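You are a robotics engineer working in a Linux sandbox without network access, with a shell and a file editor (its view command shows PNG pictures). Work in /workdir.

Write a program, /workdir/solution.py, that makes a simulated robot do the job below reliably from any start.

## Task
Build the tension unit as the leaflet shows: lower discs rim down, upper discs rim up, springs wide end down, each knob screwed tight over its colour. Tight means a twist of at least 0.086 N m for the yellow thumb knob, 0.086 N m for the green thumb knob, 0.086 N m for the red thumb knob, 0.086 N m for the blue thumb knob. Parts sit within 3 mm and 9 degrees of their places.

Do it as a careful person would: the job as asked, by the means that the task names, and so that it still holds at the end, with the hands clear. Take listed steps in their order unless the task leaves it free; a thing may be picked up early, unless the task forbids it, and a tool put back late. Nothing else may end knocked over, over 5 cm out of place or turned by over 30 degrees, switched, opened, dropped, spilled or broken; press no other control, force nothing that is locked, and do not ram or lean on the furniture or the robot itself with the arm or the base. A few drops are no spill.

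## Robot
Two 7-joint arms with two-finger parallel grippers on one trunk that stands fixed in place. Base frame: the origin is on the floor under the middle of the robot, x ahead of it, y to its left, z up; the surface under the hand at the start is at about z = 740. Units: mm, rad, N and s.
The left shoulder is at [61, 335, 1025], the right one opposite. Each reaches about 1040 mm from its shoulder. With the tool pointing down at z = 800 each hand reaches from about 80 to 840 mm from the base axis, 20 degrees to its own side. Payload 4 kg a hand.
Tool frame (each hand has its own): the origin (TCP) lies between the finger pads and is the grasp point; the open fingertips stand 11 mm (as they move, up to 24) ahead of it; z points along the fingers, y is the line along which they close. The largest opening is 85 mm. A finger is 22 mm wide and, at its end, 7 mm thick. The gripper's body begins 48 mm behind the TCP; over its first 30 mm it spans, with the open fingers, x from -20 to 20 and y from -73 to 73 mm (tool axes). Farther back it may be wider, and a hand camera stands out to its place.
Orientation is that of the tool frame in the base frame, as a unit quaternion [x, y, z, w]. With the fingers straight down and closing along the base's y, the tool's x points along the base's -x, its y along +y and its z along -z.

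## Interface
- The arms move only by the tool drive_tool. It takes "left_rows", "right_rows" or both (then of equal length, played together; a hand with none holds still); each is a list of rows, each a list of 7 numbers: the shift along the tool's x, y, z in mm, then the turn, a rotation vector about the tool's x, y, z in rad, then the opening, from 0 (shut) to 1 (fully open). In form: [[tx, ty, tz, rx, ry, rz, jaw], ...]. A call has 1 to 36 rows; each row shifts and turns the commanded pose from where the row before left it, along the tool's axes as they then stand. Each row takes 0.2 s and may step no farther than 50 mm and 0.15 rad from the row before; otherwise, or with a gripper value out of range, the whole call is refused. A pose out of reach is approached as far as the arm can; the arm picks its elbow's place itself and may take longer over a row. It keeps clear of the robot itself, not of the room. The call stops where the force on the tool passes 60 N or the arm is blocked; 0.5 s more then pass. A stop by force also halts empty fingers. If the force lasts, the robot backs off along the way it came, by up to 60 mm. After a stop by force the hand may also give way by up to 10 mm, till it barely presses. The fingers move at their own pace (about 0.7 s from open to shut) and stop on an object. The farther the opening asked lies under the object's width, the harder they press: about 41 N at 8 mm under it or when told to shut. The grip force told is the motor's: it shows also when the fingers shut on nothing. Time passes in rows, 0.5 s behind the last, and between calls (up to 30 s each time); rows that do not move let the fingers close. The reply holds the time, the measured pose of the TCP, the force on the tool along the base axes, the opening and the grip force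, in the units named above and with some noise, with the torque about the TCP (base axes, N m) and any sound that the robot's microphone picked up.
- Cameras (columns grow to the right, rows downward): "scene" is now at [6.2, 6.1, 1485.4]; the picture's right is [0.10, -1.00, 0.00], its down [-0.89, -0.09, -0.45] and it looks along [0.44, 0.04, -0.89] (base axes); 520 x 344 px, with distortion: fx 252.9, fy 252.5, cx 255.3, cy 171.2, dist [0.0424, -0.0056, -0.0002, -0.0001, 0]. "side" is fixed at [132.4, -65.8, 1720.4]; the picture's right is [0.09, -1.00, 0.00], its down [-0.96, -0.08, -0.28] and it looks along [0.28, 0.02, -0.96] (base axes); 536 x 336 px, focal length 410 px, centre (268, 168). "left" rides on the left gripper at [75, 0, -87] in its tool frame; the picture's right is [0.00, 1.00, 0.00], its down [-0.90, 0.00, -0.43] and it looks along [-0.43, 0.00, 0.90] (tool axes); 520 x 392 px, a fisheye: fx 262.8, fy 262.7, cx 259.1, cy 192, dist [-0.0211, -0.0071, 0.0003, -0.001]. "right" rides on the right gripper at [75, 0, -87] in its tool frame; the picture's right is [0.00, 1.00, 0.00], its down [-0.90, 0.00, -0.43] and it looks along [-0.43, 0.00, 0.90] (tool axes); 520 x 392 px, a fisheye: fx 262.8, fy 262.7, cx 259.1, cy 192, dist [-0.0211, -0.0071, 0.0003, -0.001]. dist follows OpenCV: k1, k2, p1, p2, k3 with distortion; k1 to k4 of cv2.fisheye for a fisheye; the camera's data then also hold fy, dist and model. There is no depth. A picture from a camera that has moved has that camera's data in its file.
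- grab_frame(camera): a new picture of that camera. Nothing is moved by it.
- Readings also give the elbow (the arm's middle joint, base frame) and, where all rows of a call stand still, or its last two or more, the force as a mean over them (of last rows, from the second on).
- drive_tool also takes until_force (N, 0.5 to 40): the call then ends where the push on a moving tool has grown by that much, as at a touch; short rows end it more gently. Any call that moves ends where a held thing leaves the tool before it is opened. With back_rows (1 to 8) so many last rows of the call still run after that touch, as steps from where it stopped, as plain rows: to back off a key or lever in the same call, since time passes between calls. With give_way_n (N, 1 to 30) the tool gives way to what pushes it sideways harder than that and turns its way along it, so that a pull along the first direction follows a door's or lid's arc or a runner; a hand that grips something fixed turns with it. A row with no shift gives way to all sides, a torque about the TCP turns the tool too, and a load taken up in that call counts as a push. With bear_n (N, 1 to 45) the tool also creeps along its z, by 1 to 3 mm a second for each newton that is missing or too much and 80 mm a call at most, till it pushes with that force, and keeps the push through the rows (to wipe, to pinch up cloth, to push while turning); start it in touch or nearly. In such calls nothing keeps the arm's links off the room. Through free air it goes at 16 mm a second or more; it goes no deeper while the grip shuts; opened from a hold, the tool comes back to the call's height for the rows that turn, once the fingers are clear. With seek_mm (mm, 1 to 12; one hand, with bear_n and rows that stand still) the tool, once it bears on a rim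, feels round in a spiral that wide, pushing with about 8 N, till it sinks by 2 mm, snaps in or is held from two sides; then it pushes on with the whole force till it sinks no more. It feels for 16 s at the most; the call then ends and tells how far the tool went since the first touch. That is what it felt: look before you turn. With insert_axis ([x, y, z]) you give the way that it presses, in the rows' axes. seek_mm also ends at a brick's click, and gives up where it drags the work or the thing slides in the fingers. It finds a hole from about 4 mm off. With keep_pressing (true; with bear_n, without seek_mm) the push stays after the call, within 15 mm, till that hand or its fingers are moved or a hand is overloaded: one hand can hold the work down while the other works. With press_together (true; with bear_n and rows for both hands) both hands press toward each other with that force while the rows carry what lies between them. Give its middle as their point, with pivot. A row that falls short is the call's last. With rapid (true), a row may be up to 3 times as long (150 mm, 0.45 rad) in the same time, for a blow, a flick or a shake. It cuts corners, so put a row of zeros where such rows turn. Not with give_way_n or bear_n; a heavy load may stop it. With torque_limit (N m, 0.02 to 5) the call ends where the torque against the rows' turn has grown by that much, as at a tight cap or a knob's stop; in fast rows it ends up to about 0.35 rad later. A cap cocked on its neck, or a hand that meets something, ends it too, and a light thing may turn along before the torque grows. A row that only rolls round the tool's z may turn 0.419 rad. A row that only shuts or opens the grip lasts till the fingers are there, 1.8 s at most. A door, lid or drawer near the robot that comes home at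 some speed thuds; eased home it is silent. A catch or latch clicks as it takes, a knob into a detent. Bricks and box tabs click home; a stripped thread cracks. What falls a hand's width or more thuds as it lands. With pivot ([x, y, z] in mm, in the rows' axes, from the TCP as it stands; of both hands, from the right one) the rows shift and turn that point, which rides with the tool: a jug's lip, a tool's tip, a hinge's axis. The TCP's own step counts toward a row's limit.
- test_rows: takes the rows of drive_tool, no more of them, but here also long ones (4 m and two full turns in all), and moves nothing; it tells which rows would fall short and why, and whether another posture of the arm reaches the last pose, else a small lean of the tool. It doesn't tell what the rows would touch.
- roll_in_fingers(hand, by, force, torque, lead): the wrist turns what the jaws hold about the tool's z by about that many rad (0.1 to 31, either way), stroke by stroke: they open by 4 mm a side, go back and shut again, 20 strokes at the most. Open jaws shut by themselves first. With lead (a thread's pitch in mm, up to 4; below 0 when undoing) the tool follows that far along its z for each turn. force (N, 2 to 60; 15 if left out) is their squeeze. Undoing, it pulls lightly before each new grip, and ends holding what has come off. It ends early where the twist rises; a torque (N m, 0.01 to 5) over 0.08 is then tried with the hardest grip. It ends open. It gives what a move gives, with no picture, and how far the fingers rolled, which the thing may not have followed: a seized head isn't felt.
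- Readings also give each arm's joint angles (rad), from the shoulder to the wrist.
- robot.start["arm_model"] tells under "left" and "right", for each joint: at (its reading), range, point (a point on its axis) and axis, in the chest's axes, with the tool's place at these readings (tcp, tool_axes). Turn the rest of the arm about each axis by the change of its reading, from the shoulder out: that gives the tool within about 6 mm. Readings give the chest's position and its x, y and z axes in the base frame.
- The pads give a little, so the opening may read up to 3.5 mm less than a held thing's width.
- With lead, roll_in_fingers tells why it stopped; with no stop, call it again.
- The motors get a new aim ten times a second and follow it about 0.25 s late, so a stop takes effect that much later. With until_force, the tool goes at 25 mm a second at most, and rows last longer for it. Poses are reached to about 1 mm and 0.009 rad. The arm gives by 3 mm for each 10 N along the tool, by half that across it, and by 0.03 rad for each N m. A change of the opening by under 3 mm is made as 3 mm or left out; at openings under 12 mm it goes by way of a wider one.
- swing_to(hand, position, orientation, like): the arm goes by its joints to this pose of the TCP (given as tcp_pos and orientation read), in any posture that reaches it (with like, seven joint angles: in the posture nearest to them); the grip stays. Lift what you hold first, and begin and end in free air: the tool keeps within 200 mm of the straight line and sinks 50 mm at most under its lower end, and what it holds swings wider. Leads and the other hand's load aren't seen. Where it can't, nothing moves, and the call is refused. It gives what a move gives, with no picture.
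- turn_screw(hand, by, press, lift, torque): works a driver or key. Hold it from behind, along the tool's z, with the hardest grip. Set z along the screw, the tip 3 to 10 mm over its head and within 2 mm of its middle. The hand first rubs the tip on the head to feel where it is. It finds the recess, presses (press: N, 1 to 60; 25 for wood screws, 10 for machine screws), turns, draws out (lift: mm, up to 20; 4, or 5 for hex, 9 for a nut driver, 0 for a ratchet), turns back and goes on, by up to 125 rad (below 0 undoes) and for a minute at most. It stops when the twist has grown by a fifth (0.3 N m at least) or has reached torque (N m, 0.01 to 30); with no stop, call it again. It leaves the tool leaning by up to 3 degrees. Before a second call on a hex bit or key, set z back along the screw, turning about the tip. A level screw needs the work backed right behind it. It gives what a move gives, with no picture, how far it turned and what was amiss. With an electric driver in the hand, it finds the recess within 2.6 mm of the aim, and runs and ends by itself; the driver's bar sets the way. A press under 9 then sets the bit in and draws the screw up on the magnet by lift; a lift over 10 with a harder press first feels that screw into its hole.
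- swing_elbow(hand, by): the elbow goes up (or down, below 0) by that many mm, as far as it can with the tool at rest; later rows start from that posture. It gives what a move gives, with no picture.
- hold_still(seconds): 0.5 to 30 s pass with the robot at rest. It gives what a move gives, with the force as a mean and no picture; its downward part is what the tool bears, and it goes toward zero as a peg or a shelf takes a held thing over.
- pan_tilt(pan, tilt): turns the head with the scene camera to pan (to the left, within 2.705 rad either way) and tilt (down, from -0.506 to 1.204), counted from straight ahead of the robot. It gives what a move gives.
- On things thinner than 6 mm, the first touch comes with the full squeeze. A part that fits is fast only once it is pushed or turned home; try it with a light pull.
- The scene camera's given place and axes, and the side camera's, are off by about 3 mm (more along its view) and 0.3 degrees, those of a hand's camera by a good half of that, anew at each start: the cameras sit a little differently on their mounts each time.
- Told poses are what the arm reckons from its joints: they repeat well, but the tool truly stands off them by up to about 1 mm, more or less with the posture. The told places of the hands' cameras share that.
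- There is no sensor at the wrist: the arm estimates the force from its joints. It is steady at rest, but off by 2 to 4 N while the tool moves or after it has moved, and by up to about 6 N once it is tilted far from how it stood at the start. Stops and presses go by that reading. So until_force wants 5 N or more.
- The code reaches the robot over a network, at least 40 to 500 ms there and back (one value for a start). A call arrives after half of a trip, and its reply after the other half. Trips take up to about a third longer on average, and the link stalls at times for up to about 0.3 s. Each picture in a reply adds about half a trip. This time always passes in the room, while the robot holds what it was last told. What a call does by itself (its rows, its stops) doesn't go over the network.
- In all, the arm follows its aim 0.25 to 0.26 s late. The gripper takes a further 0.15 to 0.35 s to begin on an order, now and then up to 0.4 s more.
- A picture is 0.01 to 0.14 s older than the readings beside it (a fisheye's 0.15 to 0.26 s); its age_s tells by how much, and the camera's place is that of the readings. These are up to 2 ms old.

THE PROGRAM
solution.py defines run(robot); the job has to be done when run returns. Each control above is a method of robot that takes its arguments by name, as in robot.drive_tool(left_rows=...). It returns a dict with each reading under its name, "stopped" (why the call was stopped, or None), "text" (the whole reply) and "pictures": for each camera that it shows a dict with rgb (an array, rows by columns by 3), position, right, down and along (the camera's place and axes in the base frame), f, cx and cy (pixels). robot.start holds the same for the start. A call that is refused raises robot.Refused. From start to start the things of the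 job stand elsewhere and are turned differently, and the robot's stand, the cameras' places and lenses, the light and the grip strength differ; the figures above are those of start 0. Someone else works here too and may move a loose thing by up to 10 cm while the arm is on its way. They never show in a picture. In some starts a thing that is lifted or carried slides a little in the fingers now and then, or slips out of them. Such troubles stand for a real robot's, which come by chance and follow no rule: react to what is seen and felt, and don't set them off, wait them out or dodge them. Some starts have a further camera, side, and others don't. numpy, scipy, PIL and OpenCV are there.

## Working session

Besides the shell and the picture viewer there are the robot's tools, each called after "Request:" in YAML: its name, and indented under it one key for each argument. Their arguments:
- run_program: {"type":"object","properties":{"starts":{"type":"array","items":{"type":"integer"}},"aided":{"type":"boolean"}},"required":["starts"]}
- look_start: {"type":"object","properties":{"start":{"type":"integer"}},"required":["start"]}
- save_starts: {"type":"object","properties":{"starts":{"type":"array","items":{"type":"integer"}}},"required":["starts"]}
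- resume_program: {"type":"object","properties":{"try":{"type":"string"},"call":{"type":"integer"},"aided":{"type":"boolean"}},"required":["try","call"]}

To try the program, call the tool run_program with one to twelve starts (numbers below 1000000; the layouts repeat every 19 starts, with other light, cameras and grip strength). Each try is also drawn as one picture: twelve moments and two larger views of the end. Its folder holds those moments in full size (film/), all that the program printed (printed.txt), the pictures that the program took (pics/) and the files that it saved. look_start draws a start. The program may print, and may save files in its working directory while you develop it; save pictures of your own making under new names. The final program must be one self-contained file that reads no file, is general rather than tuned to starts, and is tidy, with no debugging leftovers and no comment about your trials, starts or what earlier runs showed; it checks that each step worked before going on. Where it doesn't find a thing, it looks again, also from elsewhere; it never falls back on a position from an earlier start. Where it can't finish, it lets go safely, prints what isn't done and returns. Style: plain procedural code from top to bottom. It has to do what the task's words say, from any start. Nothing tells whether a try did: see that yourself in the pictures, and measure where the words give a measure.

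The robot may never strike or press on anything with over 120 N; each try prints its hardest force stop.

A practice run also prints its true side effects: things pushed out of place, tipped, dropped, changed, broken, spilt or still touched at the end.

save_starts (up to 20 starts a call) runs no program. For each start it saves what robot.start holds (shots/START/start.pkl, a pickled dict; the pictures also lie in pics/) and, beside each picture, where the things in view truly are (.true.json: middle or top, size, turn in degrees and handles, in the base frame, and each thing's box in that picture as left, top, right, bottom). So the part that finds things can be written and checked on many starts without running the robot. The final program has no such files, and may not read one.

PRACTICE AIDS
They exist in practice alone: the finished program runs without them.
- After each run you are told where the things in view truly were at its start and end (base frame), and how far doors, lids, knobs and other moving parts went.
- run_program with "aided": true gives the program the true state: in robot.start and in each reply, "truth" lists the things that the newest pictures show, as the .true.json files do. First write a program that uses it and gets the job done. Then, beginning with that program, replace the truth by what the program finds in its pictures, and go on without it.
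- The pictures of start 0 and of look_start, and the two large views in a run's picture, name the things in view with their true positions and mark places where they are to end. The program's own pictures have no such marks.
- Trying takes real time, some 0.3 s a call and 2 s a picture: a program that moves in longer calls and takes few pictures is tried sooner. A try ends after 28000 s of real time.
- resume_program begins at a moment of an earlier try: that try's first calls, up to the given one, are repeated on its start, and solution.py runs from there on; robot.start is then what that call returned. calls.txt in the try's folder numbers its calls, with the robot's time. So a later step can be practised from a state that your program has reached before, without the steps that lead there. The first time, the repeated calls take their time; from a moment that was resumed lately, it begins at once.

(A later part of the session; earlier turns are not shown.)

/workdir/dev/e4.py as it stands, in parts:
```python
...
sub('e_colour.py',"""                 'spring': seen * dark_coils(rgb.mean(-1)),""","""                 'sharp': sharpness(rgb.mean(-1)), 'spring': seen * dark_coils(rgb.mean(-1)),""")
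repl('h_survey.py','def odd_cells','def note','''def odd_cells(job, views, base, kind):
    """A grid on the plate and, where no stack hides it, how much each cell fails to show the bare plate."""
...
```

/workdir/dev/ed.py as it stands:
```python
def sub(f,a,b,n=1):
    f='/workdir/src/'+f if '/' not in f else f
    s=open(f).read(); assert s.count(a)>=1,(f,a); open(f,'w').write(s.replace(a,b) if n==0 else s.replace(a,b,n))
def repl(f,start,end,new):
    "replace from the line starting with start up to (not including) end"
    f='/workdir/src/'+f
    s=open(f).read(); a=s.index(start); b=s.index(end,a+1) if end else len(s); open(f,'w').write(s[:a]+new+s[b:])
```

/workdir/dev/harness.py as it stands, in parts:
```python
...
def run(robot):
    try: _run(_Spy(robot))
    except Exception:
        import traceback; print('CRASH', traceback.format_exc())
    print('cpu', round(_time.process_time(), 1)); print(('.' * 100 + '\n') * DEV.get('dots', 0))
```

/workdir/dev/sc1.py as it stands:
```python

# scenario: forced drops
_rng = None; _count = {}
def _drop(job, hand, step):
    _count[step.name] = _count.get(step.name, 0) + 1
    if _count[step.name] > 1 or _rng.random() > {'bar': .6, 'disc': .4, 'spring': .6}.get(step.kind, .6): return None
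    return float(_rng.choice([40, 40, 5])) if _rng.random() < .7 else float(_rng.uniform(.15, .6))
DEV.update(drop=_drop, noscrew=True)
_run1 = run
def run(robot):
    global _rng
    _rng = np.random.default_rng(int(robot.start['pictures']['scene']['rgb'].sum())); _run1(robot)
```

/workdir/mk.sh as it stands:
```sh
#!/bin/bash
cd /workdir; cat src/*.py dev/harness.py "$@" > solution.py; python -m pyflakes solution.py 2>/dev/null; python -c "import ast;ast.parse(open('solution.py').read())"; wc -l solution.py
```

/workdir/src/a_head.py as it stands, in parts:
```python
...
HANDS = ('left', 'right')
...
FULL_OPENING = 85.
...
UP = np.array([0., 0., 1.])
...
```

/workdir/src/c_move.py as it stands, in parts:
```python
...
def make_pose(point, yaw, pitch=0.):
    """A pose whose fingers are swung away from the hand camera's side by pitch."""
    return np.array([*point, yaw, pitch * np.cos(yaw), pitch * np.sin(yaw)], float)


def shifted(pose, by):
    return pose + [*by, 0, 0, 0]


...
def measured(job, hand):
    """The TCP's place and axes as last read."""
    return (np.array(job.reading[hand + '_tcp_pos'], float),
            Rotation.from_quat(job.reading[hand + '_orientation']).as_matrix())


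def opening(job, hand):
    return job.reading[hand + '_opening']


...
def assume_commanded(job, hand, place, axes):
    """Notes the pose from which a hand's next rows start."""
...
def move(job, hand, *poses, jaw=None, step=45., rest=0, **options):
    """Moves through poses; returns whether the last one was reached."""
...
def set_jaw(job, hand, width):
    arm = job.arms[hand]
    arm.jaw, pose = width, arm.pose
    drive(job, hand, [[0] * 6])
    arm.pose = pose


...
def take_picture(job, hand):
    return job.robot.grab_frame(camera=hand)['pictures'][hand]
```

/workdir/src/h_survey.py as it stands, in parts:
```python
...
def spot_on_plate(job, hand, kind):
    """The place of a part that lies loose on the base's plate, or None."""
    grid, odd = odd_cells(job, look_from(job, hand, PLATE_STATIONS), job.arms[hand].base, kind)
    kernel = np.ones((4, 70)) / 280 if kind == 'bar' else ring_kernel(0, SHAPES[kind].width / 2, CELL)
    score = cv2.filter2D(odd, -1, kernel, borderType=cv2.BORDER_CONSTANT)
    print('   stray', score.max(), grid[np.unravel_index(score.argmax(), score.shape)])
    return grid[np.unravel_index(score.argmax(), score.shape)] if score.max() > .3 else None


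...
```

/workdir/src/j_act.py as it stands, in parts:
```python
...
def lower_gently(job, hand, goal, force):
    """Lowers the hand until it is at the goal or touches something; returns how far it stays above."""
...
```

View /workdir/v/a.png

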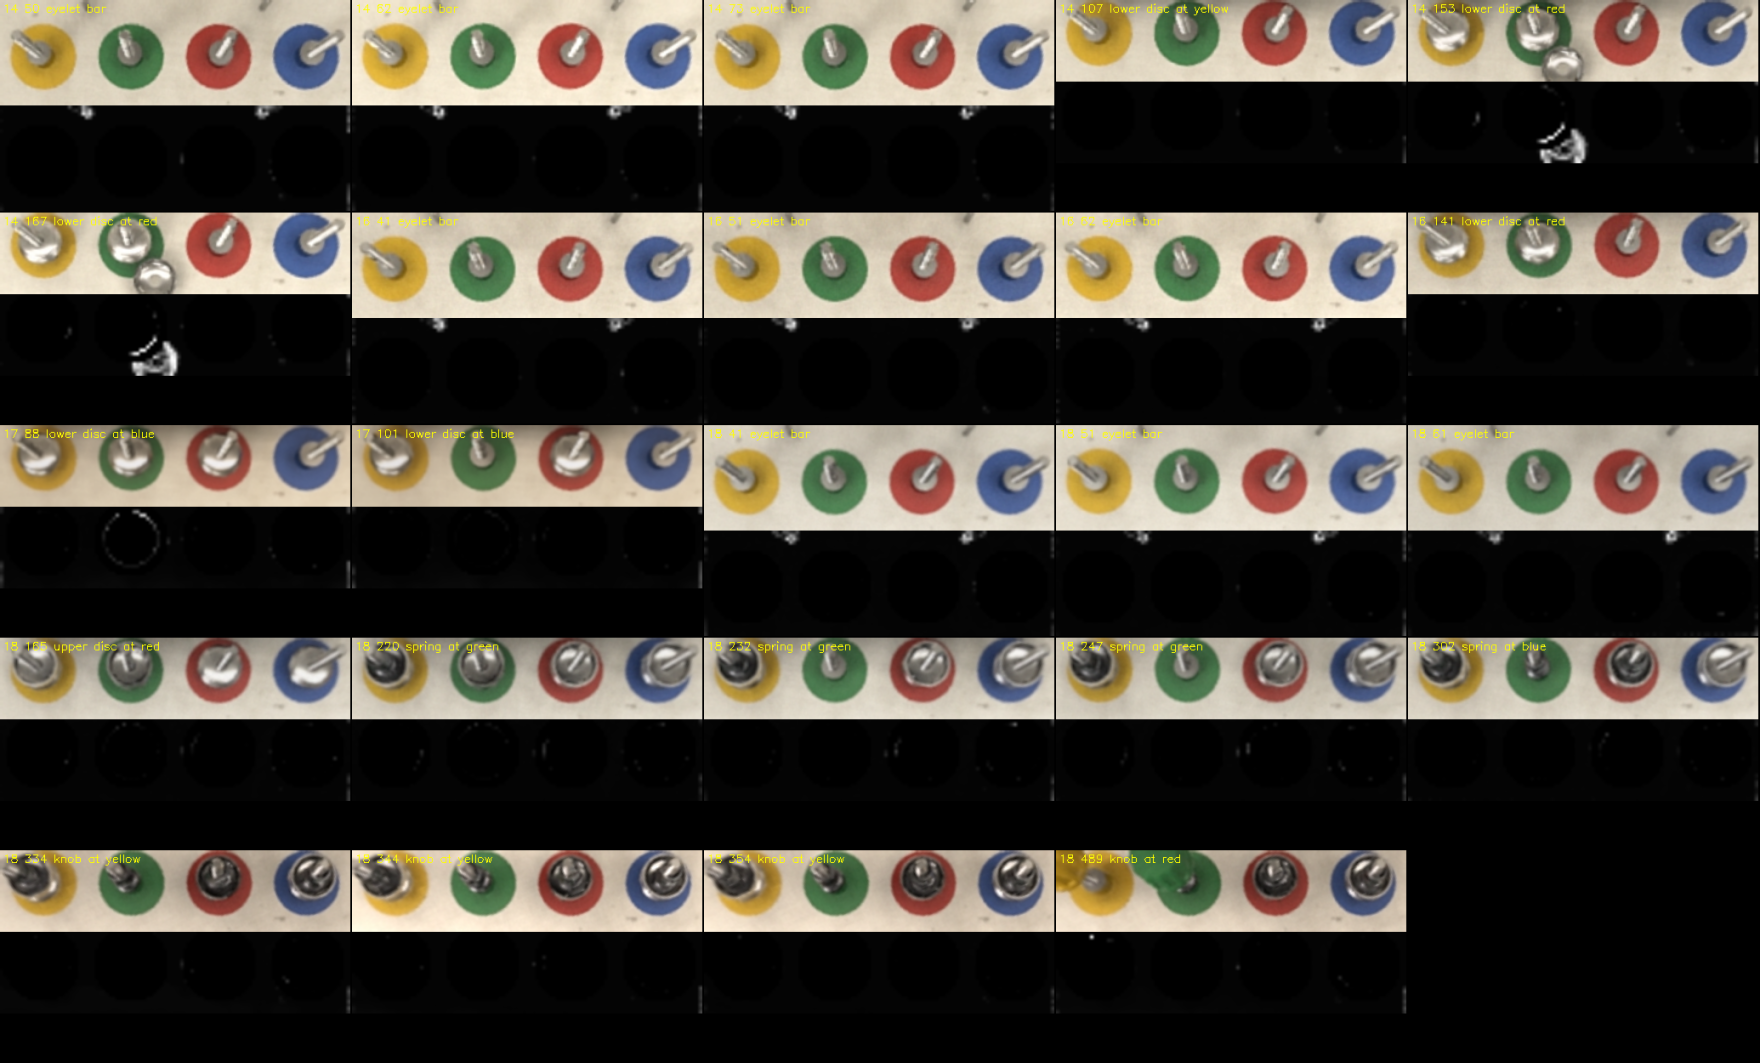

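```bash
cd /workdir/dev; python - <<'EOF'
from ed import *
sub('h_survey.py','if score.max() > .3 else None','if score.max() > .16 else None')
sub('/workdir/dev/harness.py',"DEV.get('dots', 0)","DEV.get('dots', 22)")
EOF
cd ..; ./mk.sh dev/sc1.py; cat lg.sh ev.sh
```

```text
1344 solution.py
#!/bin/bash
# lg.sh run from to : compact log
sed -e 's/np.float64//g; s/np.float32//g; s/the commanded pose is now the measured one//; s/ drive / /; s/array//g' runs/$1/printed.txt | grep -v '^\.\.\.\.' | awk -v a="${2:-CAL}" -v b="${3:-zzzz}" '$0~a{p=1} p&&$0~b&&!($0~a){exit} p' | cut -c1-${W:-230}
#!/bin/bash
# ev.sh run [from] [to]: events only
W=400 ./lg.sh $1 "${2:-STEP}" "${3:-zzzz}" | grep -v " pic \|hook\|costs\|holes\|^   rim" | awk '!/^   #/ || /passed its limit|blocked|left the tool|seek|short|thud/' | sed -e "s/plan namespace//; s/, offset=.*direct=/ /; s/\['stops so far[^']*', //; s/stopped in row//; s/ moved .*//; s/\(\.[0-9][0-9]\)[0-9]*/\1/g; s/  */ /g; s/{'bear_n.*} / SEEK /" | cut -c1-${W:-150}
```

Request:
run_program:
  starts: [14,16,17,18]

```text
start 14: the program ran to its end; ended at 515 s after 260 calls; force stops 0; side effects: none; picture: runs/018_start14/film.png
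truly, at the start (base frame, mm): eyelet bar middle [370.0, 120.0, 750.0], turned -66.0 degrees; tension disc middle [334.0, 300.0, 758.0], turned 107.0 degrees; tension disc middle [320.0, 348.0, 761.0], turned 107.0 degrees; tension spring middle [334.0, -45.0, 757.0], turned -94.0 degrees; tension disc middle [384.0, 315.0, 758.0], turned 107.0 degrees; tension disc middle [370.0, 363.0, 761.0], turned 107.0 degrees; tension spring middle [385.0, -49.0, 757.0], turned -94.0 degrees; tension disc middle [434.0, 330.0, 758.0], turned 107.0 degrees; tension disc middle [419.0, 378.0, 761.0], turned 107.0 degrees; tension spring middle [437.0, -52.0, 757.0], turned -94.0 degrees; tension disc middle [484.0, 345.0, 758.0], turned 107.0 degrees; tension disc middle [469.0, 393.0, 761.0], turned 107.0 degrees; tension spring middle [489.0, -56.0, 757.0], turned -94.0 degrees; yellow thumb knob middle [435.0, -118.0, 757.0], turned 52.0 degrees; green thumb knob middle [276.0, 54.0, 749.0], turned -143.0 degrees; red thumb knob middle [609.0, -112.0, 749.0], turned 108.0 degrees
truly, at the end (base frame, mm): eyelet bar middle [496.0, 140.0, 778.0], turned -90.0 degrees; tension disc middle [364.0, 273.0, 742.0], turned 76.0 degrees; tension disc middle [330.0, 144.0, 742.0], turned -77.0 degrees; tension disc middle [467.0, 218.0, 775.0], turned 78.0 degrees; tension disc middle [335.0, 92.0, 742.0], turned -111.0 degrees; tension spring middle [385.0, -49.0, 757.0], turned -94.0 degrees; tension disc middle [466.0, 166.0, 775.0], turned 100.0 degrees; tension disc middle [313.0, 213.0, 742.0], turned -133.0 degrees; tension spring middle [437.0, -52.0, 757.0], turned -94.0 degrees; tension disc middle [442.0, 86.0, 770.0], turned 139.0 degrees; tension disc middle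 [374.0, 32.0, 742.0], turned 55.0 degrees; tension spring middle [489.0, -56.0, 757.0], turned -94.0 degrees; yellow thumb knob middle [435.0, -118.0, 757.0], turned 52.0 degrees; green thumb knob middle [276.0, 54.0, 749.0], turned -143.0 degrees; red thumb knob middle [609.0, -112.0, 749.0], turned 108.0 degrees; blue thumb knob middle [382.0, -99.0, 757.0], turned -94.0 degrees
9 g 0.0 F [0.1, -0.2, -0.3] Tz 0.02 q [-1.2   1.87  1.23  1.12  1.99] 
Not done: it did not work in many attempts
   #260 t=515.2 drive l n=22  [289.7, 590.2, 1010.6] yaw 1.443 z(0.003 0.003) op 38.9 g 0.1 F [1.0, -0.3, 1.0] Tz 0.13 q [-1.72  1.81  0.73  1.49  1.7 ] 
cpu 39.3
....................................................................................................
....................................................................................................
....................................................................................................
....................................................................................................
....................................................................................................
....................................................................................................
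....................................................................................................
....................................................................................................
....................................................................................................
....................................................................................................
....................................................................................................
....................................................................................................
....................................................................................................
....................................................................................................
....................................................................................................
....................................................................................................
....................................................................................................
....................................................................................................
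....................................................................................................
....................................................................................................
....................................................................................................
....................................................................................................

start 16: the program ran to its end; ended at 602 s after 318 calls; force stops 0; side effects: none; picture: runs/018_start16/film.png
truly, at the start (base frame, mm): eyelet bar middle [351.0, 206.0, 750.0], turned 114.0 degrees; tension disc middle [367.0, 398.0, 758.0], turned 99.0 degrees; tension disc middle [358.0, 447.0, 761.0], turned 99.0 degrees; tension spring middle [360.0, -3.0, 757.0], turned -87.0 degrees; tension disc middle [418.0, 406.0, 758.0], turned 99.0 degrees; tension disc middle [410.0, 455.0, 761.0], turned 99.0 degrees; tension spring middle [412.0, 0.0, 757.0], turned -87.0 degrees; tension disc middle [469.0, 415.0, 758.0], turned 99.0 degrees; tension disc middle [461.0, 464.0, 761.0], turned 99.0 degrees; tension spring middle [464.0, 2.0, 757.0], turned -87.0 degrees; tension disc middle [520.0, 423.0, 758.0], turned 99.0 degrees; tension disc middle [512.0, 472.0, 761.0], turned 99.0 degrees; tension spring middle [516.0, 5.0, 757.0], turned -87.0 degrees; yellow thumb knob middle [467.0, -48.0, 757.0], turned -87.0 degrees; green thumb knob middle [303.0, 77.0, 749.0], turned 132.0 degrees; red thumb knob middle [535.0, 68.0, 749.0], turned -20.0 degrees
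truly, at the end (base frame, mm): eyelet bar middle [495.0, 191.0, 778.0], turned 90.0 degrees; tension disc middle [310.0, 285.0, 742.0], turned -115.0 degrees; tension disc middle [342.0, 193.0, 742.0], turned 3.0 degrees; tension spring middle [360.0, -3.0, 757.0], turned -87.0 degrees; tension disc middle [467.0, 269.0, 775.0], turned -2.0 degrees; tension disc middle [337.0, 143.0, 742.0], turned -115.0 degrees; tension spring middle [412.0, 0.0, 757.0], turned -87.0 degrees; tension disc middle [467.0, 216.0, 775.0], turned 78.0 degrees; tension disc middle [461.0, 464.0, 761.0], turned 100.0 degrees; tension spring middle [464.0, 2.0, 757.0], turned -87.0 degrees; tension disc middle [416.0, 133.0, 742.0], turned 78.0 degrees; tension disc middle [512.0, 473.0, 761.0], turned 100.0 degrees; tension spring middle [516.0, 5.0, 757.0], turned -87.0 degrees; yellow thumb knob middle [467.0, -48.0, 757.0], turned -87.0 degrees; green thumb knob middle [303.0, 77.0, 749.0], turned 132.0 degrees; red thumb knob middle [535.0, 68.0, 749.0], turned -20.0 degrees
0.1 F [-1.4, -1.2, 1.0] Tz 0.14 q [-1.14  1.87  0.41  0.91  1.8 ] 
Not done: it did not work in many attempts
   #318 t=601.5 drive l n=18  [294.0, 593.4, 1005.6] yaw 1.442 z(-0.011 -0.015) op 38.5 g 0.2 F [-0.7, -3.1, 0.3] Tz -0.01 q [-1.6   1.79  0.67  1.43  1.79] 
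cpu 50.6
....................................................................................................
....................................................................................................
....................................................................................................
....................................................................................................
....................................................................................................
....................................................................................................
....................................................................................................
....................................................................................................
....................................................................................................
....................................................................................................
....................................................................................................
....................................................................................................
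....................................................................................................
....................................................................................................
....................................................................................................
....................................................................................................
....................................................................................................
....................................................................................................
....................................................................................................
....................................................................................................
....................................................................................................
....................................................................................................

start 17: the program ran to its end; ended at 452 s after 231 calls; force stops 1, the hardest at 60 N; side effects: none; picture: runs/018_start17/film.png
truly, at the start (base frame, mm): eyelet bar middle [410.0, 174.0, 750.0], turned 86.0 degrees; tension disc middle [353.0, 379.0, 758.0], turned 71.0 degrees; tension disc middle [369.0, 426.0, 761.0], turned 71.0 degrees; tension spring middle [392.0, -46.0, 757.0], turned -91.0 degrees; tension disc middle [402.0, 362.0, 758.0], turned 71.0 degrees; tension disc middle [418.0, 410.0, 761.0], turned 71.0 degrees; tension spring middle [444.0, -47.0, 757.0], turned -91.0 degrees; tension disc middle [452.0, 346.0, 758.0], turned 71.0 degrees; tension disc middle [468.0, 393.0, 761.0], turned 71.0 degrees; tension spring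 middle [496.0, -48.0, 757.0], turned -91.0 degrees; tension disc middle [501.0, 329.0, 758.0], turned 71.0 degrees; tension disc middle [517.0, 377.0, 761.0], turned 71.0 degrees; tension spring middle [548.0, -49.0, 757.0], turned -91.0 degrees; yellow thumb knob middle [495.0, -98.0, 757.0], turned -91.0 degrees; green thumb knob middle [362.0, 120.0, 749.0], turned -29.0 degrees; red thumb knob middle [642.0, -126.0, 749.0], turned 166.0 degrees
truly, at the end (base frame, mm): 
ved [  6.53   3.57 -14.13]
Not done: it did not work in many attempts
   #231 t=452.0 drive r n=19  [292.0, -590.4, 1011.2] yaw -1.439 z(-0.002 0.001) op 35.6 g 0.1 F [0.3, -1.8, -1.1] Tz 0.04 q [ 0.01  1.83 -0.    1.18  2.55] ['stops so far: 1, the hardest at 60 N']
cpu 35.7
....................................................................................................
....................................................................................................
....................................................................................................
....................................................................................................
....................................................................................................
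....................................................................................................
....................................................................................................
....................................................................................................
....................................................................................................
....................................................................................................
....................................................................................................
....................................................................................................
....................................................................................................
....................................................................................................
....................................................................................................
....................................................................................................
....................................................................................................
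....................................................................................................
....................................................................................................
....................................................................................................
....................................................................................................
....................................................................................................

start 18: the program ran to its end; ended at 499 s after 264 calls; force stops 0; side effects: none; picture: runs/018_start18/film.png
truly, at the start (base frame, mm): eyelet bar middle [387.0, 80.0, 750.0], turned 100.0 degrees; tension disc middle [368.0, 279.0, 758.0], turned 98.0 degrees; tension disc middle [361.0, 329.0, 761.0], turned 98.0 degrees; tension spring middle [399.0, -90.0, 757.0], turned -90.0 degrees; tension disc middle [420.0, 287.0, 758.0], turned 98.0 degrees; tension disc middle [413.0, 336.0, 761.0], turned 98.0 degrees; tension spring middle [451.0, -90.0, 757.0], turned -90.0 degrees; tension disc middle [471.0, 294.0, 758.0], turned 98.0 degrees; tension disc middle [464.0, 343.0, 761.0], turned 98.0 degrees; tension spring middle [503.0, -90.0, 757.0], turned -90.0 degrees; tension disc middle [523.0, 301.0, 758.0], turned 98.0 degrees; tension disc middle [516.0, 350.0, 761.0], turned 98.0 degrees; tension spring middle [555.0, -90.0, 757.0], turned -90.0 degrees; yellow thumb knob middle [503.0, -140.0, 757.0], turned -90.0 degrees; green thumb knob middle [343.0, -169.0, 749.0], turned -146.0 degrees; red thumb knob middle [646.0, -112.0, 749.0], turned -88.0 degrees
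truly, at the end (base frame, mm): eyelet bar middle [546.0, 90.0, 778.0], turned 90.0 degrees; tension disc middle [368.0, 279.0, 758.0], turned 98.0 degrees; tension disc middle [361.0, 329.0, 761.0], turned 98.0 degrees; tension spring middle [399.0, -90.0, 757.0], turned -90.0 degrees; tension disc middle [420.0, 287.0, 758.0], turned 98.0 degrees; tension disc middle [413.0, 336.0, 761.0], turned 98.0 degrees; tension spring middle [451.0, -90.0, 757.0], turned -90.0 degrees; tension disc middle [471.0, 294.0, 758.0], turned 98.0 degrees; tension disc middle [464.0, 343.0, 761.0], turned 98.0 degrees; tension spring middle [503.0, -90.0, 757.0], turned -90.0 degrees; tension disc middle [523.0, 301.0, 758.0], turned 98.0 degrees; tension disc middle [516.0, 350.0, 761.0], turned 98.0 degrees; tension spring middle [555.0, -90.0, 757.0], turned -90.0 degrees; yellow thumb knob middle [503.0, -140.0, 757.0], turned -90.0 degrees; green thumb knob middle [343.0, -169.0, 749.0], turned -146.0 degrees; red thumb knob middle [646.0, -112.0, 749.0], turned -88.0 degrees
-0.44  2.08  0.97  0.74  1.08] 
   #263 pic left t=None
   near None
Not done: it did not work in many attempts
   #264 t=498.8 drive l n=7  [290.1, 590.1, 1010.1] yaw 1.443 z(0.001 -0.002) op 26.2 g 0.0 F [1.5, -0.8, -0.4] Tz -0.05 q [-1.28  1.81  0.38  1.25  2.12] 
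cpu 61.5
....................................................................................................
....................................................................................................
....................................................................................................
....................................................................................................
....................................................................................................
....................................................................................................
....................................................................................................
....................................................................................................
....................................................................................................
....................................................................................................
....................................................................................................
....................................................................................................
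....................................................................................................
....................................................................................................
....................................................................................................
....................................................................................................
....................................................................................................
....................................................................................................
....................................................................................................
....................................................................................................
....................................................................................................
....................................................................................................
```

```bash
cd /workdir; W=170 ./ev.sh 018_start14 | grep -v "near\|hands" | head -150
```

```text
STEP eyelet bar
 bar [390.46 71.75 752.61 348.91 166.9 751.9 ] 103.82
 (cost=(6.86), pose=([369.69, 119.32, 768.26, 1.98, 0. , 0. ]), pitch=(0.0) True)
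 DROP at row 4 of 15
LOST [404.5 139.4 806.9 1.57 -0. -0. ]
 bar [401.31 83. 750.48 390.6 186.48 751.84] 104.04
 (cost=(12.54), pose=([395.87, 135.58, 767.14, 1.67, 0. , -0.04]), pitch=(-0.04) True)
STEP lower disc at yellow
 fit disc [334.18 299.65 758.99] [0. 0. 1.] misfit 0.01
 (cost=(5.46), pose=([334.18, 299.65, 776.99, 1.82, 0. , 0. ]), pitch=(0.0) True)
 DROP at row 5 of 25
LOST [362.9 266.9 806.5 1.08 0. 0. ]
 fit disc [353.08 274.99 753.13] [ 0.16 -0.43 0.89] misfit 0.05
 (cost=(114.17), pose=([354. , 272.46, 770.93, 1.92, -0.05, 0.14]), pitch=(-0.32) False)
MISSED
 fit disc [383.51 314.72 758.99] [0. 0. 1.] misfit 0.01
 (cost=(3.31), pose=([383.51, 314.72, 776.99, 0.45, 0. , 0. ]), pitch=(0.0) True)
STEP lower disc at green
 fit disc [433.2 329.51 758.99] [0. 0. 1.] misfit 0.01
 (cost=(5.10), pose=([433.2 , 329.51, 776.99, 0.11, 0. , 0. ]), pitch=(0.0) True)
STEP lower disc at red
 fit disc [482.89 344.94 758.99] [0. 0. 1.] misfit 0.01
 (cost=(15.10), pose=([482.89, 344.94, 776.99, 0.28, 0. , 0. ]), pitch=(0.0) True)
 DROP at row 15 of 19
LOST [467.1 114.3 854.6 -0.12 0. 0.01]
 fit disc [319.7 347.06 761.99] [-0. -0. -1.] misfit 0.02
 fit disc [368.98 361.33 761.99] [-0. -0. -1.] misfit 0.04
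 fit disc [418.98 375.78 761.99] [-0. -0. -1.] misfit 0.06
 fit disc [469.22 390.63 761.99] [-0. -0. -1.] misfit 0.05
 fit disc [364.05 272.93 743.86] [-0. -0. -1.] misfit 0.01
 fit disc [319.17 347.43 761.99] [-0. -0. -1.] misfit 0.01
 (cost=(211.70), pose=([325.98, 336.46, 774.53, 2.13, -0.42, 0.68]), pitch=(-2.34) False)
 set down ((0.20), ([333.49, 143.63, 758.51, 1.15, -0.53, -1.19]), ([326.43, 127.79, 740.49]))
 fit disc [328.8 146.09 743.35] [0. 0. 1.] misfit 0.01
 (cost=(1.46), pose=([328.8 , 146.09, 764.99, -0.49, 0. , 0. ]), pitch=(0.0) True)
MISSED
 fit disc [328.81 146.16 742.89] [0. 0. 1.] misfit 0.01
 (cost=(1.97), pose=([328.81, 146.16, 764.99, 0.03, 0. , 0. ]), pitch=(0.0) True)
MISSED
 fit disc [329.08 145.97 743.19] [0. 0. 1.] misfit 0.01
 (cost=(2.93), pose=([329.08, 145.97, 764.99, 0.55, 0. , 0. ]), pitch=(0.0) True)
MISSED
 fit disc [368.72 362.24 761.99] [-0. -0. -1.] misfit 0.04
 (cost=(189.14), pose=([371.34, 349.6 , 774.53, 1.77, -0.16, 0.78]), pitch=(-2.34) False)
 set down ((19.83), ([333.07, 95.81, 758.51, 1.18, -0.5 , -1.2 ]), ([326.43, 79.79, 740.49]))
 fit disc [330.94 93.62 742.83] [0. 0. 1.] misfit 0.01
 (cost=(1.15), pose=([330.94, 93.62, 764.99, -0.61, 0. , 0. ]), pitch=(0.0) True)
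MISSED
 fit disc [334.22 94.71 742.87] [0. 0. 1.] misfit 0.01
 (cost=(1.96), pose=([334.22, 94.71, 764.99, -0.08, 0. , 0. ]), pitch=(0.0) True)
MISSED
 fit disc [333.9 93.62 743.57] [0. 0. 1.] misfit 0.01
 (cost=(3.16), pose=([333.9 , 93.62, 764.99, 0.44, 0. , 0. ]), pitch=(0.0) True)
MISSED
 fit disc [418.74 375.91 761.99] [-0. -0. -1.] misfit 0.06
 (cost=(204.57), pose=([421.52, 363.96, 775.16, 1.8 , -0.17, 0.73]), pitch=(-2.39) False)
 set down ((33.63), ([313. , 213.55, 758.51, 0.92, -0.79, -1.03]), ([302.43, 199.79, 740.49]))
 fit disc [313.33 211.99 743.89] [0. 0. 1.] misfit 0.01
 (cost=(1.79), pose=([313.33, 211.99, 764.99, -0.33, 0. , 0. ]), pitch=(0.0) True)
MISSED
 fit disc [313.16 211.22 743.68] [0. 0. 1.] misfit 0.00
 (cost=(2.44), pose=([313.16, 211.22, 764.99, 0.19, 0. , 0. ]), pitch=(0.0) True)
MISSED
 fit disc [313.02 211.89 743.14] [0. 0. 1.] misfit 0.01
 (cost=(2.90), pose=([313.02, 211.89, 764.99, 0.71, 0. , 0. ]), pitch=(0.0) True)
MISSED
 fit disc [469.5 393.38 761.99] [-0. -0. -1.] misfit 0.02
 (cost=(285.83), pose=([469.5 , 393.38, 779.99, 0.27, -0. , -0. ]), pitch=(-1.11e-16) False)
 set down ((-98.93), ([374.43, 31.79, 765.49, -0.65, -0. , 0. ]), ([374.43, 31.79, 740.49]))
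Not done: it did not work in many attempts
cpu 39.3
```

```bash
cd /workdir; W=170 ./ev.sh 018_start18 | head -70
```

```text
STEP eyelet bar
 hands [(15.0, 'left'), (21.4, 'right')]
 near (([-2., 6., 0.]), 0.81)
 near (([0., 0., 0.]), 0.93)
 bar [395.26 27.95 751.6 377.39 129.9 751.57] 103.50
 (cost=(6.66), pose=([386.32, 78.93, 767.58, 1.74, 0. , 0. ]), pitch=(0.0) True)
 DROP at row 10 of 13
LOST [545.4 89.1 817.3 1.57 0. 0. ]
 hands [(989.8, 'left')]
 near None
 hands [(908.6, 'left')]
 near None
 hands [(908.6, 'left')]
 near None
 hands [(908.6, 'left')]
 near None
 hands [(908.6, 'left')]
 near None
 hands [(908.6, 'left')]
 near None
 hands [(908.6, 'left')]
 near None
 hands [(860.6, 'left')]
 near None
 hands [(908.6, 'left')]
 near None
 hands [(908.6, 'left')]
 near None
 hands [(908.6, 'left')]
 near None
 hands [(908.6, 'left')]
 near None
 hands [(908.6, 'left')]
 near None
 hands [(908.6, 'left')]
 near None
 hands [(908.6, 'left')]
 near None
 hands [(908.6, 'left')]
 near None
 hands [(908.6, 'left')]
 near None
 hands [(908.6, 'left')]
 near None
 hands [(908.6, 'left')]
 near None
 hands [(908.6, 'left')]
 near None
 hands [(908.6, 'left')]
 near None
 hands [(908.6, 'left')]
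 near None
 hands [(908.6, 'left')]
 near None
Not done: it did not work in many attempts
cpu 61.5
```

```bash
cd /workdir; W=190 ./lg.sh 018_start14 "set down" | head -40; echo ......; W=190 ./lg.sh 018_start14 "lower disc at red" | sed -n 8,50p
```

```text
   set down ((0.20691805224641424), ([333.49, 143.63, 758.51,   1.15,  -0.53,  -1.19]), ([326.43, 127.79, 740.49]))
   #147 t=289.7 l n=21  [333.0, 143.8, 778.0] yaw 1.155 z(-0.391 -0.882) op 24.8 g 26.7 F [-0.4, 0.1, 1.1] Tz 0.21 q [-1.09  1.88  0.3   0.9   1.88] 
   #148 t=291.4 l n=4 {'until_force': 8} [333.8, 143.1, 768.1] yaw 1.158 z(-0.386 -0.879) op 24.8 g 27.0 F [-0.3, 1.0, 0.8] Tz 0.16 q [-1.08  1.87  0.32  0.88  1.89] ['stopped in row 4 (left
   #149 t=292.6 l n=2 {'until_force': 8} [333.8, 143.6, 768.6] yaw 1.156 z(-0.388 -0.880) op 24.8 g 27.0 F [-1.5, 1.3, 2.6] Tz 0.2 q [-1.08  1.87  0.32  0.89  1.89] ['stopped in row 2 (left 
   #150 t=294.1 l n=1  [334.0, 143.6, 768.8] yaw 1.149 z(-0.394 -0.878) op 38.9 g 0.1 F [-0.4, 2.4, 4.9] Tz 0.12 q [-1.08  1.86  0.31  0.9   1.89] 
   hands [(10.4, 'left'), (22.1, 'right')]
   #151 t=300.4 l n=25  [382.5, 94.8, 854.7] yaw -0.540 z(0.000 -0.015) op 35.5 g 0.0 F [0.4, 0.5, 0.1] Tz 0.05 q [-1.25  1.93  0.95  1.09  2.16] 
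   #152 pic left t=None
   near (([ 2., 18., 11.]), 0.88)
   hands [(14.8, 'left'), (29.7, 'right')]
   #153 t=305.8 l n=18  [345.1, 209.3, 854.1] yaw 1.323 z(0.001 -0.004) op 35.5 g 0.1 F [0.0, -0.6, -0.1] Tz 0.06 q [-0.88  2.2   0.58  0.7   0.81] 
   #154 pic left t=None
   near (([0., 0., 0.]), 0.9)
   #155 t=307.6 l n=3  [327.9, 146.5, 853.8] yaw 1.323 z(0.001 -0.002) op 35.5 g 0.2 F [1.4, 0.1, 1.3] Tz 0.01 q [-0.85  2.16  0.57  0.72  0.62] 
   #156 pic left t=None
   near (([-2., -6.,  0.]), 0.91)
   costs [(3.4, 1.0, 742)]
   rim -0.27745485 4.0 741.5452139208417 0.37958938
   fit disc [328.8  146.09 743.35] [0. 0. 1.] misfit 0.010 moved [  2.37   6.3  -16.15]
   plan namespace(cost=(1.467273169027908), pose=([328.8 , 146.09, 764.99,  -0.49,   0.  ,   0.  ]), pitch=(0.0), offset=([ 0.  ,  0.  , 21.65]), direct=True)
   #157 t=312.7 l n=18  [327.7, 145.7, 795.9] yaw -0.497 z(-0.000 -0.002) op 35.5 g 0.0 F [0.8, 1.3, 1.5] Tz 0.16 q [-1.15  2.21  1.13  0.87  1.9 ] 
   #158 t=314.9 l n=7 {'until_force': 12} [328.4, 145.9, 764.8] yaw -0.489 z(0.001 -0.002) op 35.5 g 0.0 F [-0.9, 0.7, 2.4] Tz 0.19 q [-1.07  2.23  1.25  0.83  1.8 ] 
   #159 t=316.5 l n=1  [328.7, 145.2, 768.5] yaw -0.489 z(0.003 -0.003) op 0.0 g 17.3 F [-0.6, 0.0, 9.7] Tz 0.07 q [-1.08  2.23  1.24  0.84  1.81] 
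MISSED
   #160 t=318.4 l n=1  [328.6, 145.2, 768.5] yaw -0.487 z(0.001 -0.002) op 35.9 g 0.0 F [0.6, 1.3, 1.5] Tz 0.18 q [-1.08  2.23  1.23  0.84  1.81] 
   hands [(8.9, 'left'), (20.2, 'right')]
   #161 t=321.8 l n=11  [394.1, 148.0, 854.2] yaw 0.026 z(-0.004 -0.002) op 35.9 g 0.1 F [0.7, -0.1, 1.5] Tz 0.01 q [-1.16  1.98  0.86  1.    1.77] 
   #162 pic left t=None
   near (([ 0.  ,  0.  , 16.15]), 0.89)
   #163 t=323.9 l n=3  [329.2, 146.0, 854.8] yaw 0.034 z(-0.002 -0.002) op 35.9 g 0.1 F [0.9, 0.3, 0.2] Tz -0.05 q [-1.19  2.15  0.84  0.9   1.62] 
   #164 pic left t=None
   near (([-6.  ,  0.  , 16.15]), 0.88)
   costs [(4.9, 1.0, 741)]
   rim -0.2715702 4.5 741.0850970136121 0.34891728
   fit disc [328.81 146.16 742.89] [0. 0. 1.] misfit 0.015 moved [  6.     0.07 -16.61]
   plan namespace(cost=(1.9712030246901622), pose=([328.81, 146.16, 764.99,   0.03,   0.  ,   0.  ]), pitch=(0.0), offset=([ 0.  ,  0.  , 22.11]), direct=True)
   #165 t=326.2 l n=4  [328.5, 146.4, 796.6] yaw 0.034 z(-0.004 -0.000) op 35.9 g 0.1 F [1.2, -0.7, 0.0] Tz 0.19 q [-1.01  2.21  1.03  0.76  1.47] 
   #166 t=328.4 l n=7 {'until_force': 12} [329.1, 146.1, 765.1] yaw 0.026 z(-0.002 -0.002) op 35.9 g 0.0 F [1.4, -0.2, 1.1] Tz 0.05 q [-0.93  2.23  1.16  0.7   1.37] 
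   #167 t=330.0 l n=1  [329.0, 146.7, 768.5] yaw 0.026 z(-0.000 0.002) op 0.0 g 17.4 F [0.5, 4.0, 10.8] Tz -0.01 q [-0.94  2.23  1.15  0.71  1.38] 
MISSED
......
   near (([0., 2., 0.]), 0.9)
   costs [(3.5, 1.0, 758)]
   rim -0.23854828 5.0 758.2725770290996 0.8406095
   fit disc [482.89 344.94 758.99] [0. 0. 1.] misfit 0.011 moved [ 0.46 -0.85 -0.5 ]
   plan namespace(cost=(15.100709822398603), pose=([482.89, 344.94, 776.99,   0.28,   0.  ,   0.  ]), pitch=(0.0), offset=([ 0.,  0., 18.]), direct=True)
   #97 t=189.6 l n=4  [482.8, 344.7, 799.2] yaw 0.277 z(-0.004 -0.003) op 36.3 g 0.1 F [0.3, 0.0, 1.0] Tz 0.12 q [-0.84  1.89  0.82  0.83  2.16] 
   #98 t=191.4 l n=5 {'until_force': 12} [482.8, 344.8, 777.2] yaw 0.275 z(-0.002 -0.002) op 36.3 g 0.0 F [0.6, -0.1, 1.8] Tz -0.18 q [-0.8   1.91  0.87  0.78  2.12] 
   #99 t=192.7 l n=1  [482.8, 345.0, 777.2] yaw 0.275 z(-0.002 -0.002) op 24.8 g 27.6 F [0.6, -0.1, 1.9] Tz -0.17 q [-0.8   1.91  0.87  0.78  2.12] 
   DROP at row 15 of 19
   #101 t=198.6 l n=19  [467.1, 114.3, 854.6] yaw -0.116 z(0.000 0.006) op 0.0 g 21.7 F [-0.3, -0.2, 1.4] Tz -0.02 q [-0.96  1.71  0.76  1.04  2.11] 
LOST [467.1  114.3  854.6   -0.12   0.     0.01]
   #102 t=201.4 l n=6  [425.8, 154.3, 940.1] yaw -0.150 z(0.008 -0.005) op 85.1 g 0.1 F [-1.8, 1.1, -0.1] Tz -0.1 q [-1.15  1.78  0.62  1.15  2.24] 
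   #103 pic left t=None
   #104 t=203.5 l n=5  [426.1, 74.4, 940.4] yaw -0.311 z(-0.005 -0.003) op 85.1 g 0.1 F [0.7, 0.6, 0.5] Tz 0.0 q [-1.13  1.64  0.66  1.23  2.25] 
   #105 pic left t=None
   #106 t=205.7 l n=3  [466.4, 114.2, 854.1] yaw -0.118 z(-0.000 -0.006) op 35.9 g 0.1 F [0.2, 0.8, 1.5] Tz -0.07 q [-0.97  1.72  0.76  1.03  2.12] 
   #107 t=208.9 l n=12 {'until_force': 7} [466.6, 113.6, 795.5] yaw -0.118 z(-0.002 0.004) op 35.9 g 0.0 F [0.9, -0.7, 0.1] Tz -0.16 q [-0.88  1.76  0.86  0.92  2.04] 
   #108 t=210.2 l n=1  [466.7, 114.1, 795.6] yaw -0.118 z(-0.002 0.004) op 14.1 g 27.3 F [0.1, 0.0, 0.5] Tz -0.11 q [-0.88  1.76  0.86  0.92  2.04] 
   #109 t=211.7 l n=1  [466.9, 113.1, 795.5] yaw -0.118 z(-0.002 0.004) op 32.9 g 0.0 F [0.4, 0.9, 1.6] Tz 0.14 q [-0.88  1.76  0.86  0.92  2.04] 
   hands [(27.7, 'left'), (40.4, 'right')]
   #110 t=217.2 l n=22  [298.0, 411.4, 853.6] yaw 1.876 z(0.003 0.000) op 35.5 g 0.1 F [0.5, 0.6, 0.7] Tz 0.14 q [-0.59  2.38  0.3   0.55  1.26] 
   #111 pic left t=None
   near (([ 2., -4.,  0.]), 0.91)
   #112 t=219.1 l n=3  [318.0, 349.5, 854.3] yaw 1.876 z(0.002 0.003) op 35.5 g 0.0 F [0.9, 1.0, 0.2] Tz 0.0 q [-0.6   2.36  0.31  0.56  0.99] 
   #113 pic left t=None
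   near (([2., 0., 0.]), 0.89)
   costs [(12.6, 1.0, 767)]
   rim 0.38153338 -3.5 766.6281268134002 0.80274886
   fit disc [319.7  347.06 761.99] [-0. -0. -1.] misfit 0.028 moved [-0.73 -2.73  2.5 ]
   hands [(15.6, 'left'), (44.1, 'right')]
   #114 t=222.0 l n=6  [373.3, 430.8, 854.1] yaw 1.531 z(-0.002 -0.007) op 35.5 g 0.0 F [1.5, 1.3, 1.1] Tz 0.08 q [-0.65  2.15  0.41  0.68  1.5 ] 
   #115 pic left t=None
   near (([ 0., -4.,  0.]), 0.91)
   #116 t=223.8 l n=3  [370.1, 365.6, 854.3] yaw 1.523 z(-0.003 0.000) op 35.5 g 0.0 F [0.7, 1.0, 0.9] Tz -0.07 q [-0.65  2.2   0.41  0.66  1.3 ] 
   #117 pic left t=None
   near (([0., 0., 0.]), 0.91)
   costs [(18.8, 1.0, 769)]
   rim 0.27132654 -4.0 768.9386146186387 0.9252868
   fit disc [368.98 361.33 761.99] [-0. -0. -1.] misfit 0.043 moved [-1.45 -4.46  2.5 ]
   hands [(16.6, 'left'), (47.1, 'right')]
   #118 t=226.5 l n=6  [421.5, 445.1, 854.5] yaw 1.545 z(-0.001 -0.001) op 35.5 g 0.0 F [1.1, -0.4, 0.1] Tz -0.03 q [-0.61  1.99  0.43  0.76  1.48] 
   #119 pic left t=None
   near (([ 0., -4.,  0.]), 0.89)
```

View /workdir/runs/018_start14/film.png

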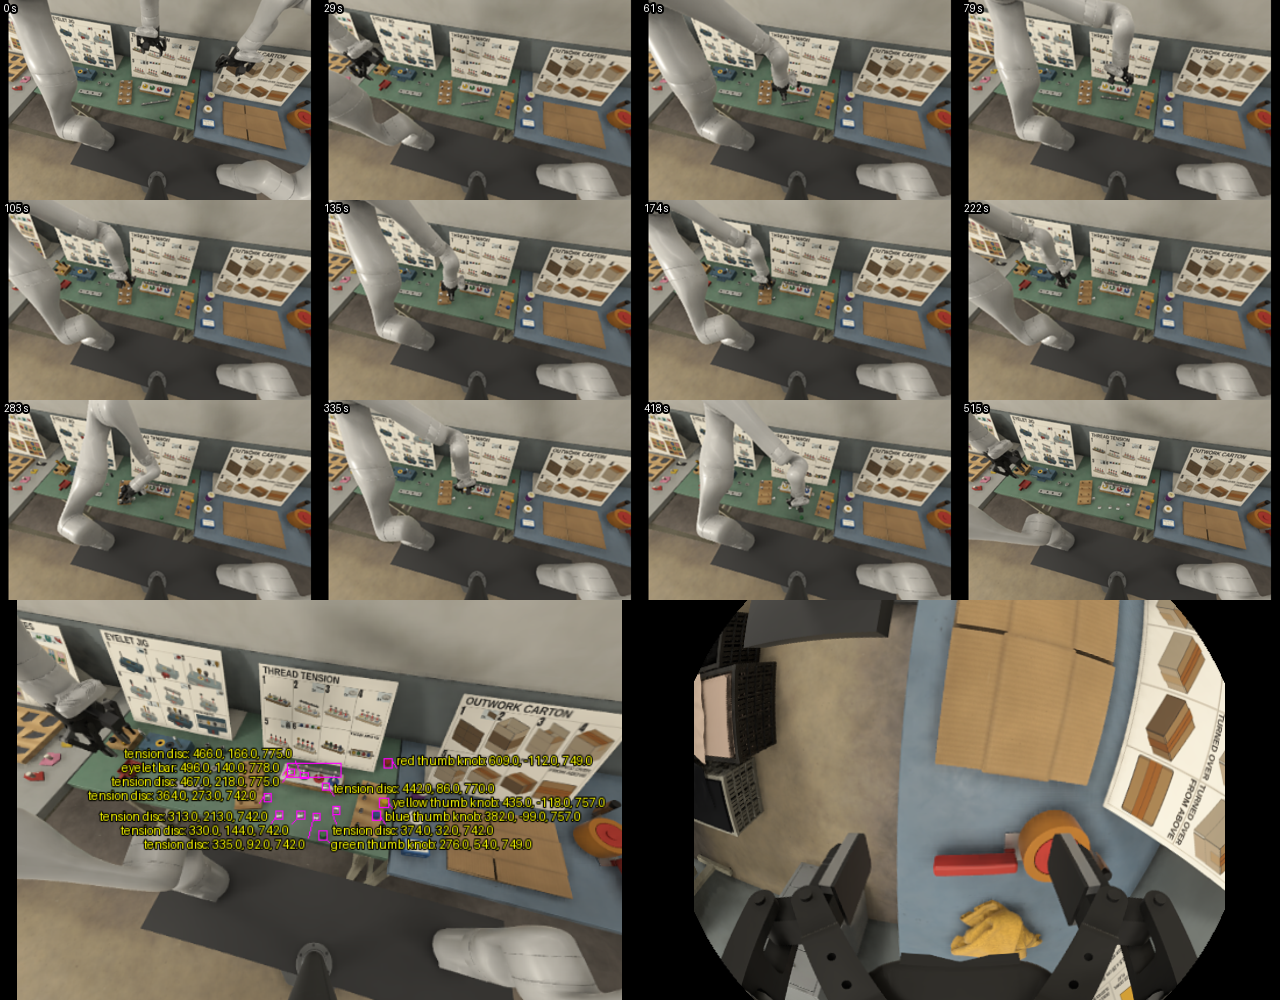

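```bash
cd /workdir; sed -n 150,160p runs/018_start14/calls.txt | cut -c1-150; cat > dev/sc2.py <<'EOF'

def _mini(robot):
    job = SimpleNamespace(robot=robot, reading=robot.start, table=740.5, hand='left', arms={}, parts=[], foreign=[], doubts=[], missed=[], base=np.array([467., 140, 768, 0]))
    for hand in HANDS:
        job.arms[hand] = SimpleNamespace(jaw=FULL_OPENING)
        assume_commanded(job, hand, *measured(job, hand))
    return job
def _run(robot):
    job = _mini(robot); hand = 'left'
    for extra, jaw in ((0, 34), (1.5, 34), (3, 34), (5, 34)):
        print('TRY', extra)
        pose = make_pose([328.8, 146.1, 765], -.3)
        move(job, hand, shifted(pose, 12 * UP), jaw=jaw)
        lower_gently(job, hand, shifted(pose, -5 * UP), 6)
        move(job, hand, shifted(job.arms[hand].pose, -extra * UP), rest=2)
        set_jaw(job, hand, 0)
        low = job.arms[hand].pose
        if opening(job, hand) > 10:
            move(job, hand, shifted(low, 40 * UP), shifted(low, [0, 100, 40]), shifted(low, 40 * UP))
            take_picture(job, hand)
            move(job, hand, shifted(low, (extra + 1) * UP))
        set_jaw(job, hand, 36)
EOF
./mk.sh dev/sc2.py
```

```text
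150 294.1 s drive_tool
151 300.4 s drive_tool
152 300.7 s grab_frame
153 305.8 s drive_tool
154 306.0 s grab_frame
155 307.6 s drive_tool
156 307.8 s grab_frame
157 312.7 s drive_tool
158 314.9 s drive_tool
159 316.5 s drive_tool
160 318.4 s drive_tool
1354 solution.py
```

Request:
resume_program:
  try: "018_start14"
  call: 157

```text
start 14: the program ran to its end; ended at 357 s after 27 calls; force stops 0; side effects: none; picture: runs/019_start14/film.png
truly, at the start (base frame, mm): eyelet bar middle [370.0, 120.0, 750.0], turned -66.0 degrees; tension disc middle [334.0, 300.0, 758.0], turned 107.0 degrees; tension disc middle [320.0, 348.0, 761.0], turned 107.0 degrees; tension spring middle [334.0, -45.0, 757.0], turned -94.0 degrees; tension disc middle [384.0, 315.0, 758.0], turned 107.0 degrees; tension disc middle [370.0, 363.0, 761.0], turned 107.0 degrees; tension spring middle [385.0, -49.0, 757.0], turned -94.0 degrees; tension disc middle [434.0, 330.0, 758.0], turned 107.0 degrees; tension disc middle [419.0, 378.0, 761.0], turned 107.0 degrees; tension spring middle [437.0, -52.0, 757.0], turned -94.0 degrees; tension disc middle [484.0, 345.0, 758.0], turned 107.0 degrees; tension disc middle [469.0, 393.0, 761.0], turned 107.0 degrees; tension spring middle [489.0, -56.0, 757.0], turned -94.0 degrees; yellow thumb knob middle [435.0, -118.0, 757.0], turned 52.0 degrees; green thumb knob middle [276.0, 54.0, 749.0], turned -143.0 degrees; red thumb knob middle [609.0, -112.0, 749.0], turned 108.0 degrees
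truly, at the end (base frame, mm): eyelet bar middle [496.0, 140.0, 778.0], turned -90.0 degrees; tension disc middle [364.0, 273.0, 742.0], turned 76.0 degrees; tension disc middle [340.0, 183.0, 742.0], turned 52.0 degrees; tension spring middle [334.0, -45.0, 757.0], turned -94.0 degrees; tension disc middle [467.0, 218.0, 775.0], turned 78.0 degrees; tension disc middle [369.0, 363.0, 761.0], turned 107.0 degrees; tension spring middle [385.0, -49.0, 757.0], turned -94.0 degrees; tension disc middle [466.0, 166.0, 775.0], turned 100.0 degrees; tension disc middle [419.0, 378.0, 761.0], turned 107.0 degrees; tension spring middle [437.0, -52.0, 757.0], turned -94.0 degrees; tension disc middle [442.0, 86.0, 770.0], turned 139.0 degrees; tension disc middle [468.0, 393.0, 761.0], turned 107.0 degrees; tension spring middle [489.0, -56.0, 757.0], turned -94.0 degrees; yellow thumb knob middle [435.0, -118.0, 757.0], turned 52.0 degrees; green thumb knob middle [276.0, 54.0, 749.0], turned -143.0 degrees; red thumb knob middle [609.0, -112.0, 749.0], turned 108.0 degrees
145.5, 763.9] yaw -0.303 z(0.004 -0.001) op 1.9 g 3.1 F [1.2, 1.7, 16.2] Tz -0.03 q [-1.    2.23  1.22  0.77  1.65] 
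   #27 t=357.1 drive l n=1  [329.7, 145.6, 763.9] yaw -0.303 z(0.002 -0.000) op 35.5 g 0.2 F [0.7, 0.8, 1.0] Tz 0.18 q [-1.    2.23  1.22  0.77  1.65] 
cpu 1.0
....................................................................................................
....................................................................................................
....................................................................................................
....................................................................................................
....................................................................................................
....................................................................................................
....................................................................................................
....................................................................................................
....................................................................................................
....................................................................................................
....................................................................................................
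....................................................................................................
....................................................................................................
....................................................................................................
....................................................................................................
....................................................................................................
....................................................................................................
....................................................................................................
....................................................................................................
....................................................................................................
....................................................................................................
....................................................................................................
```

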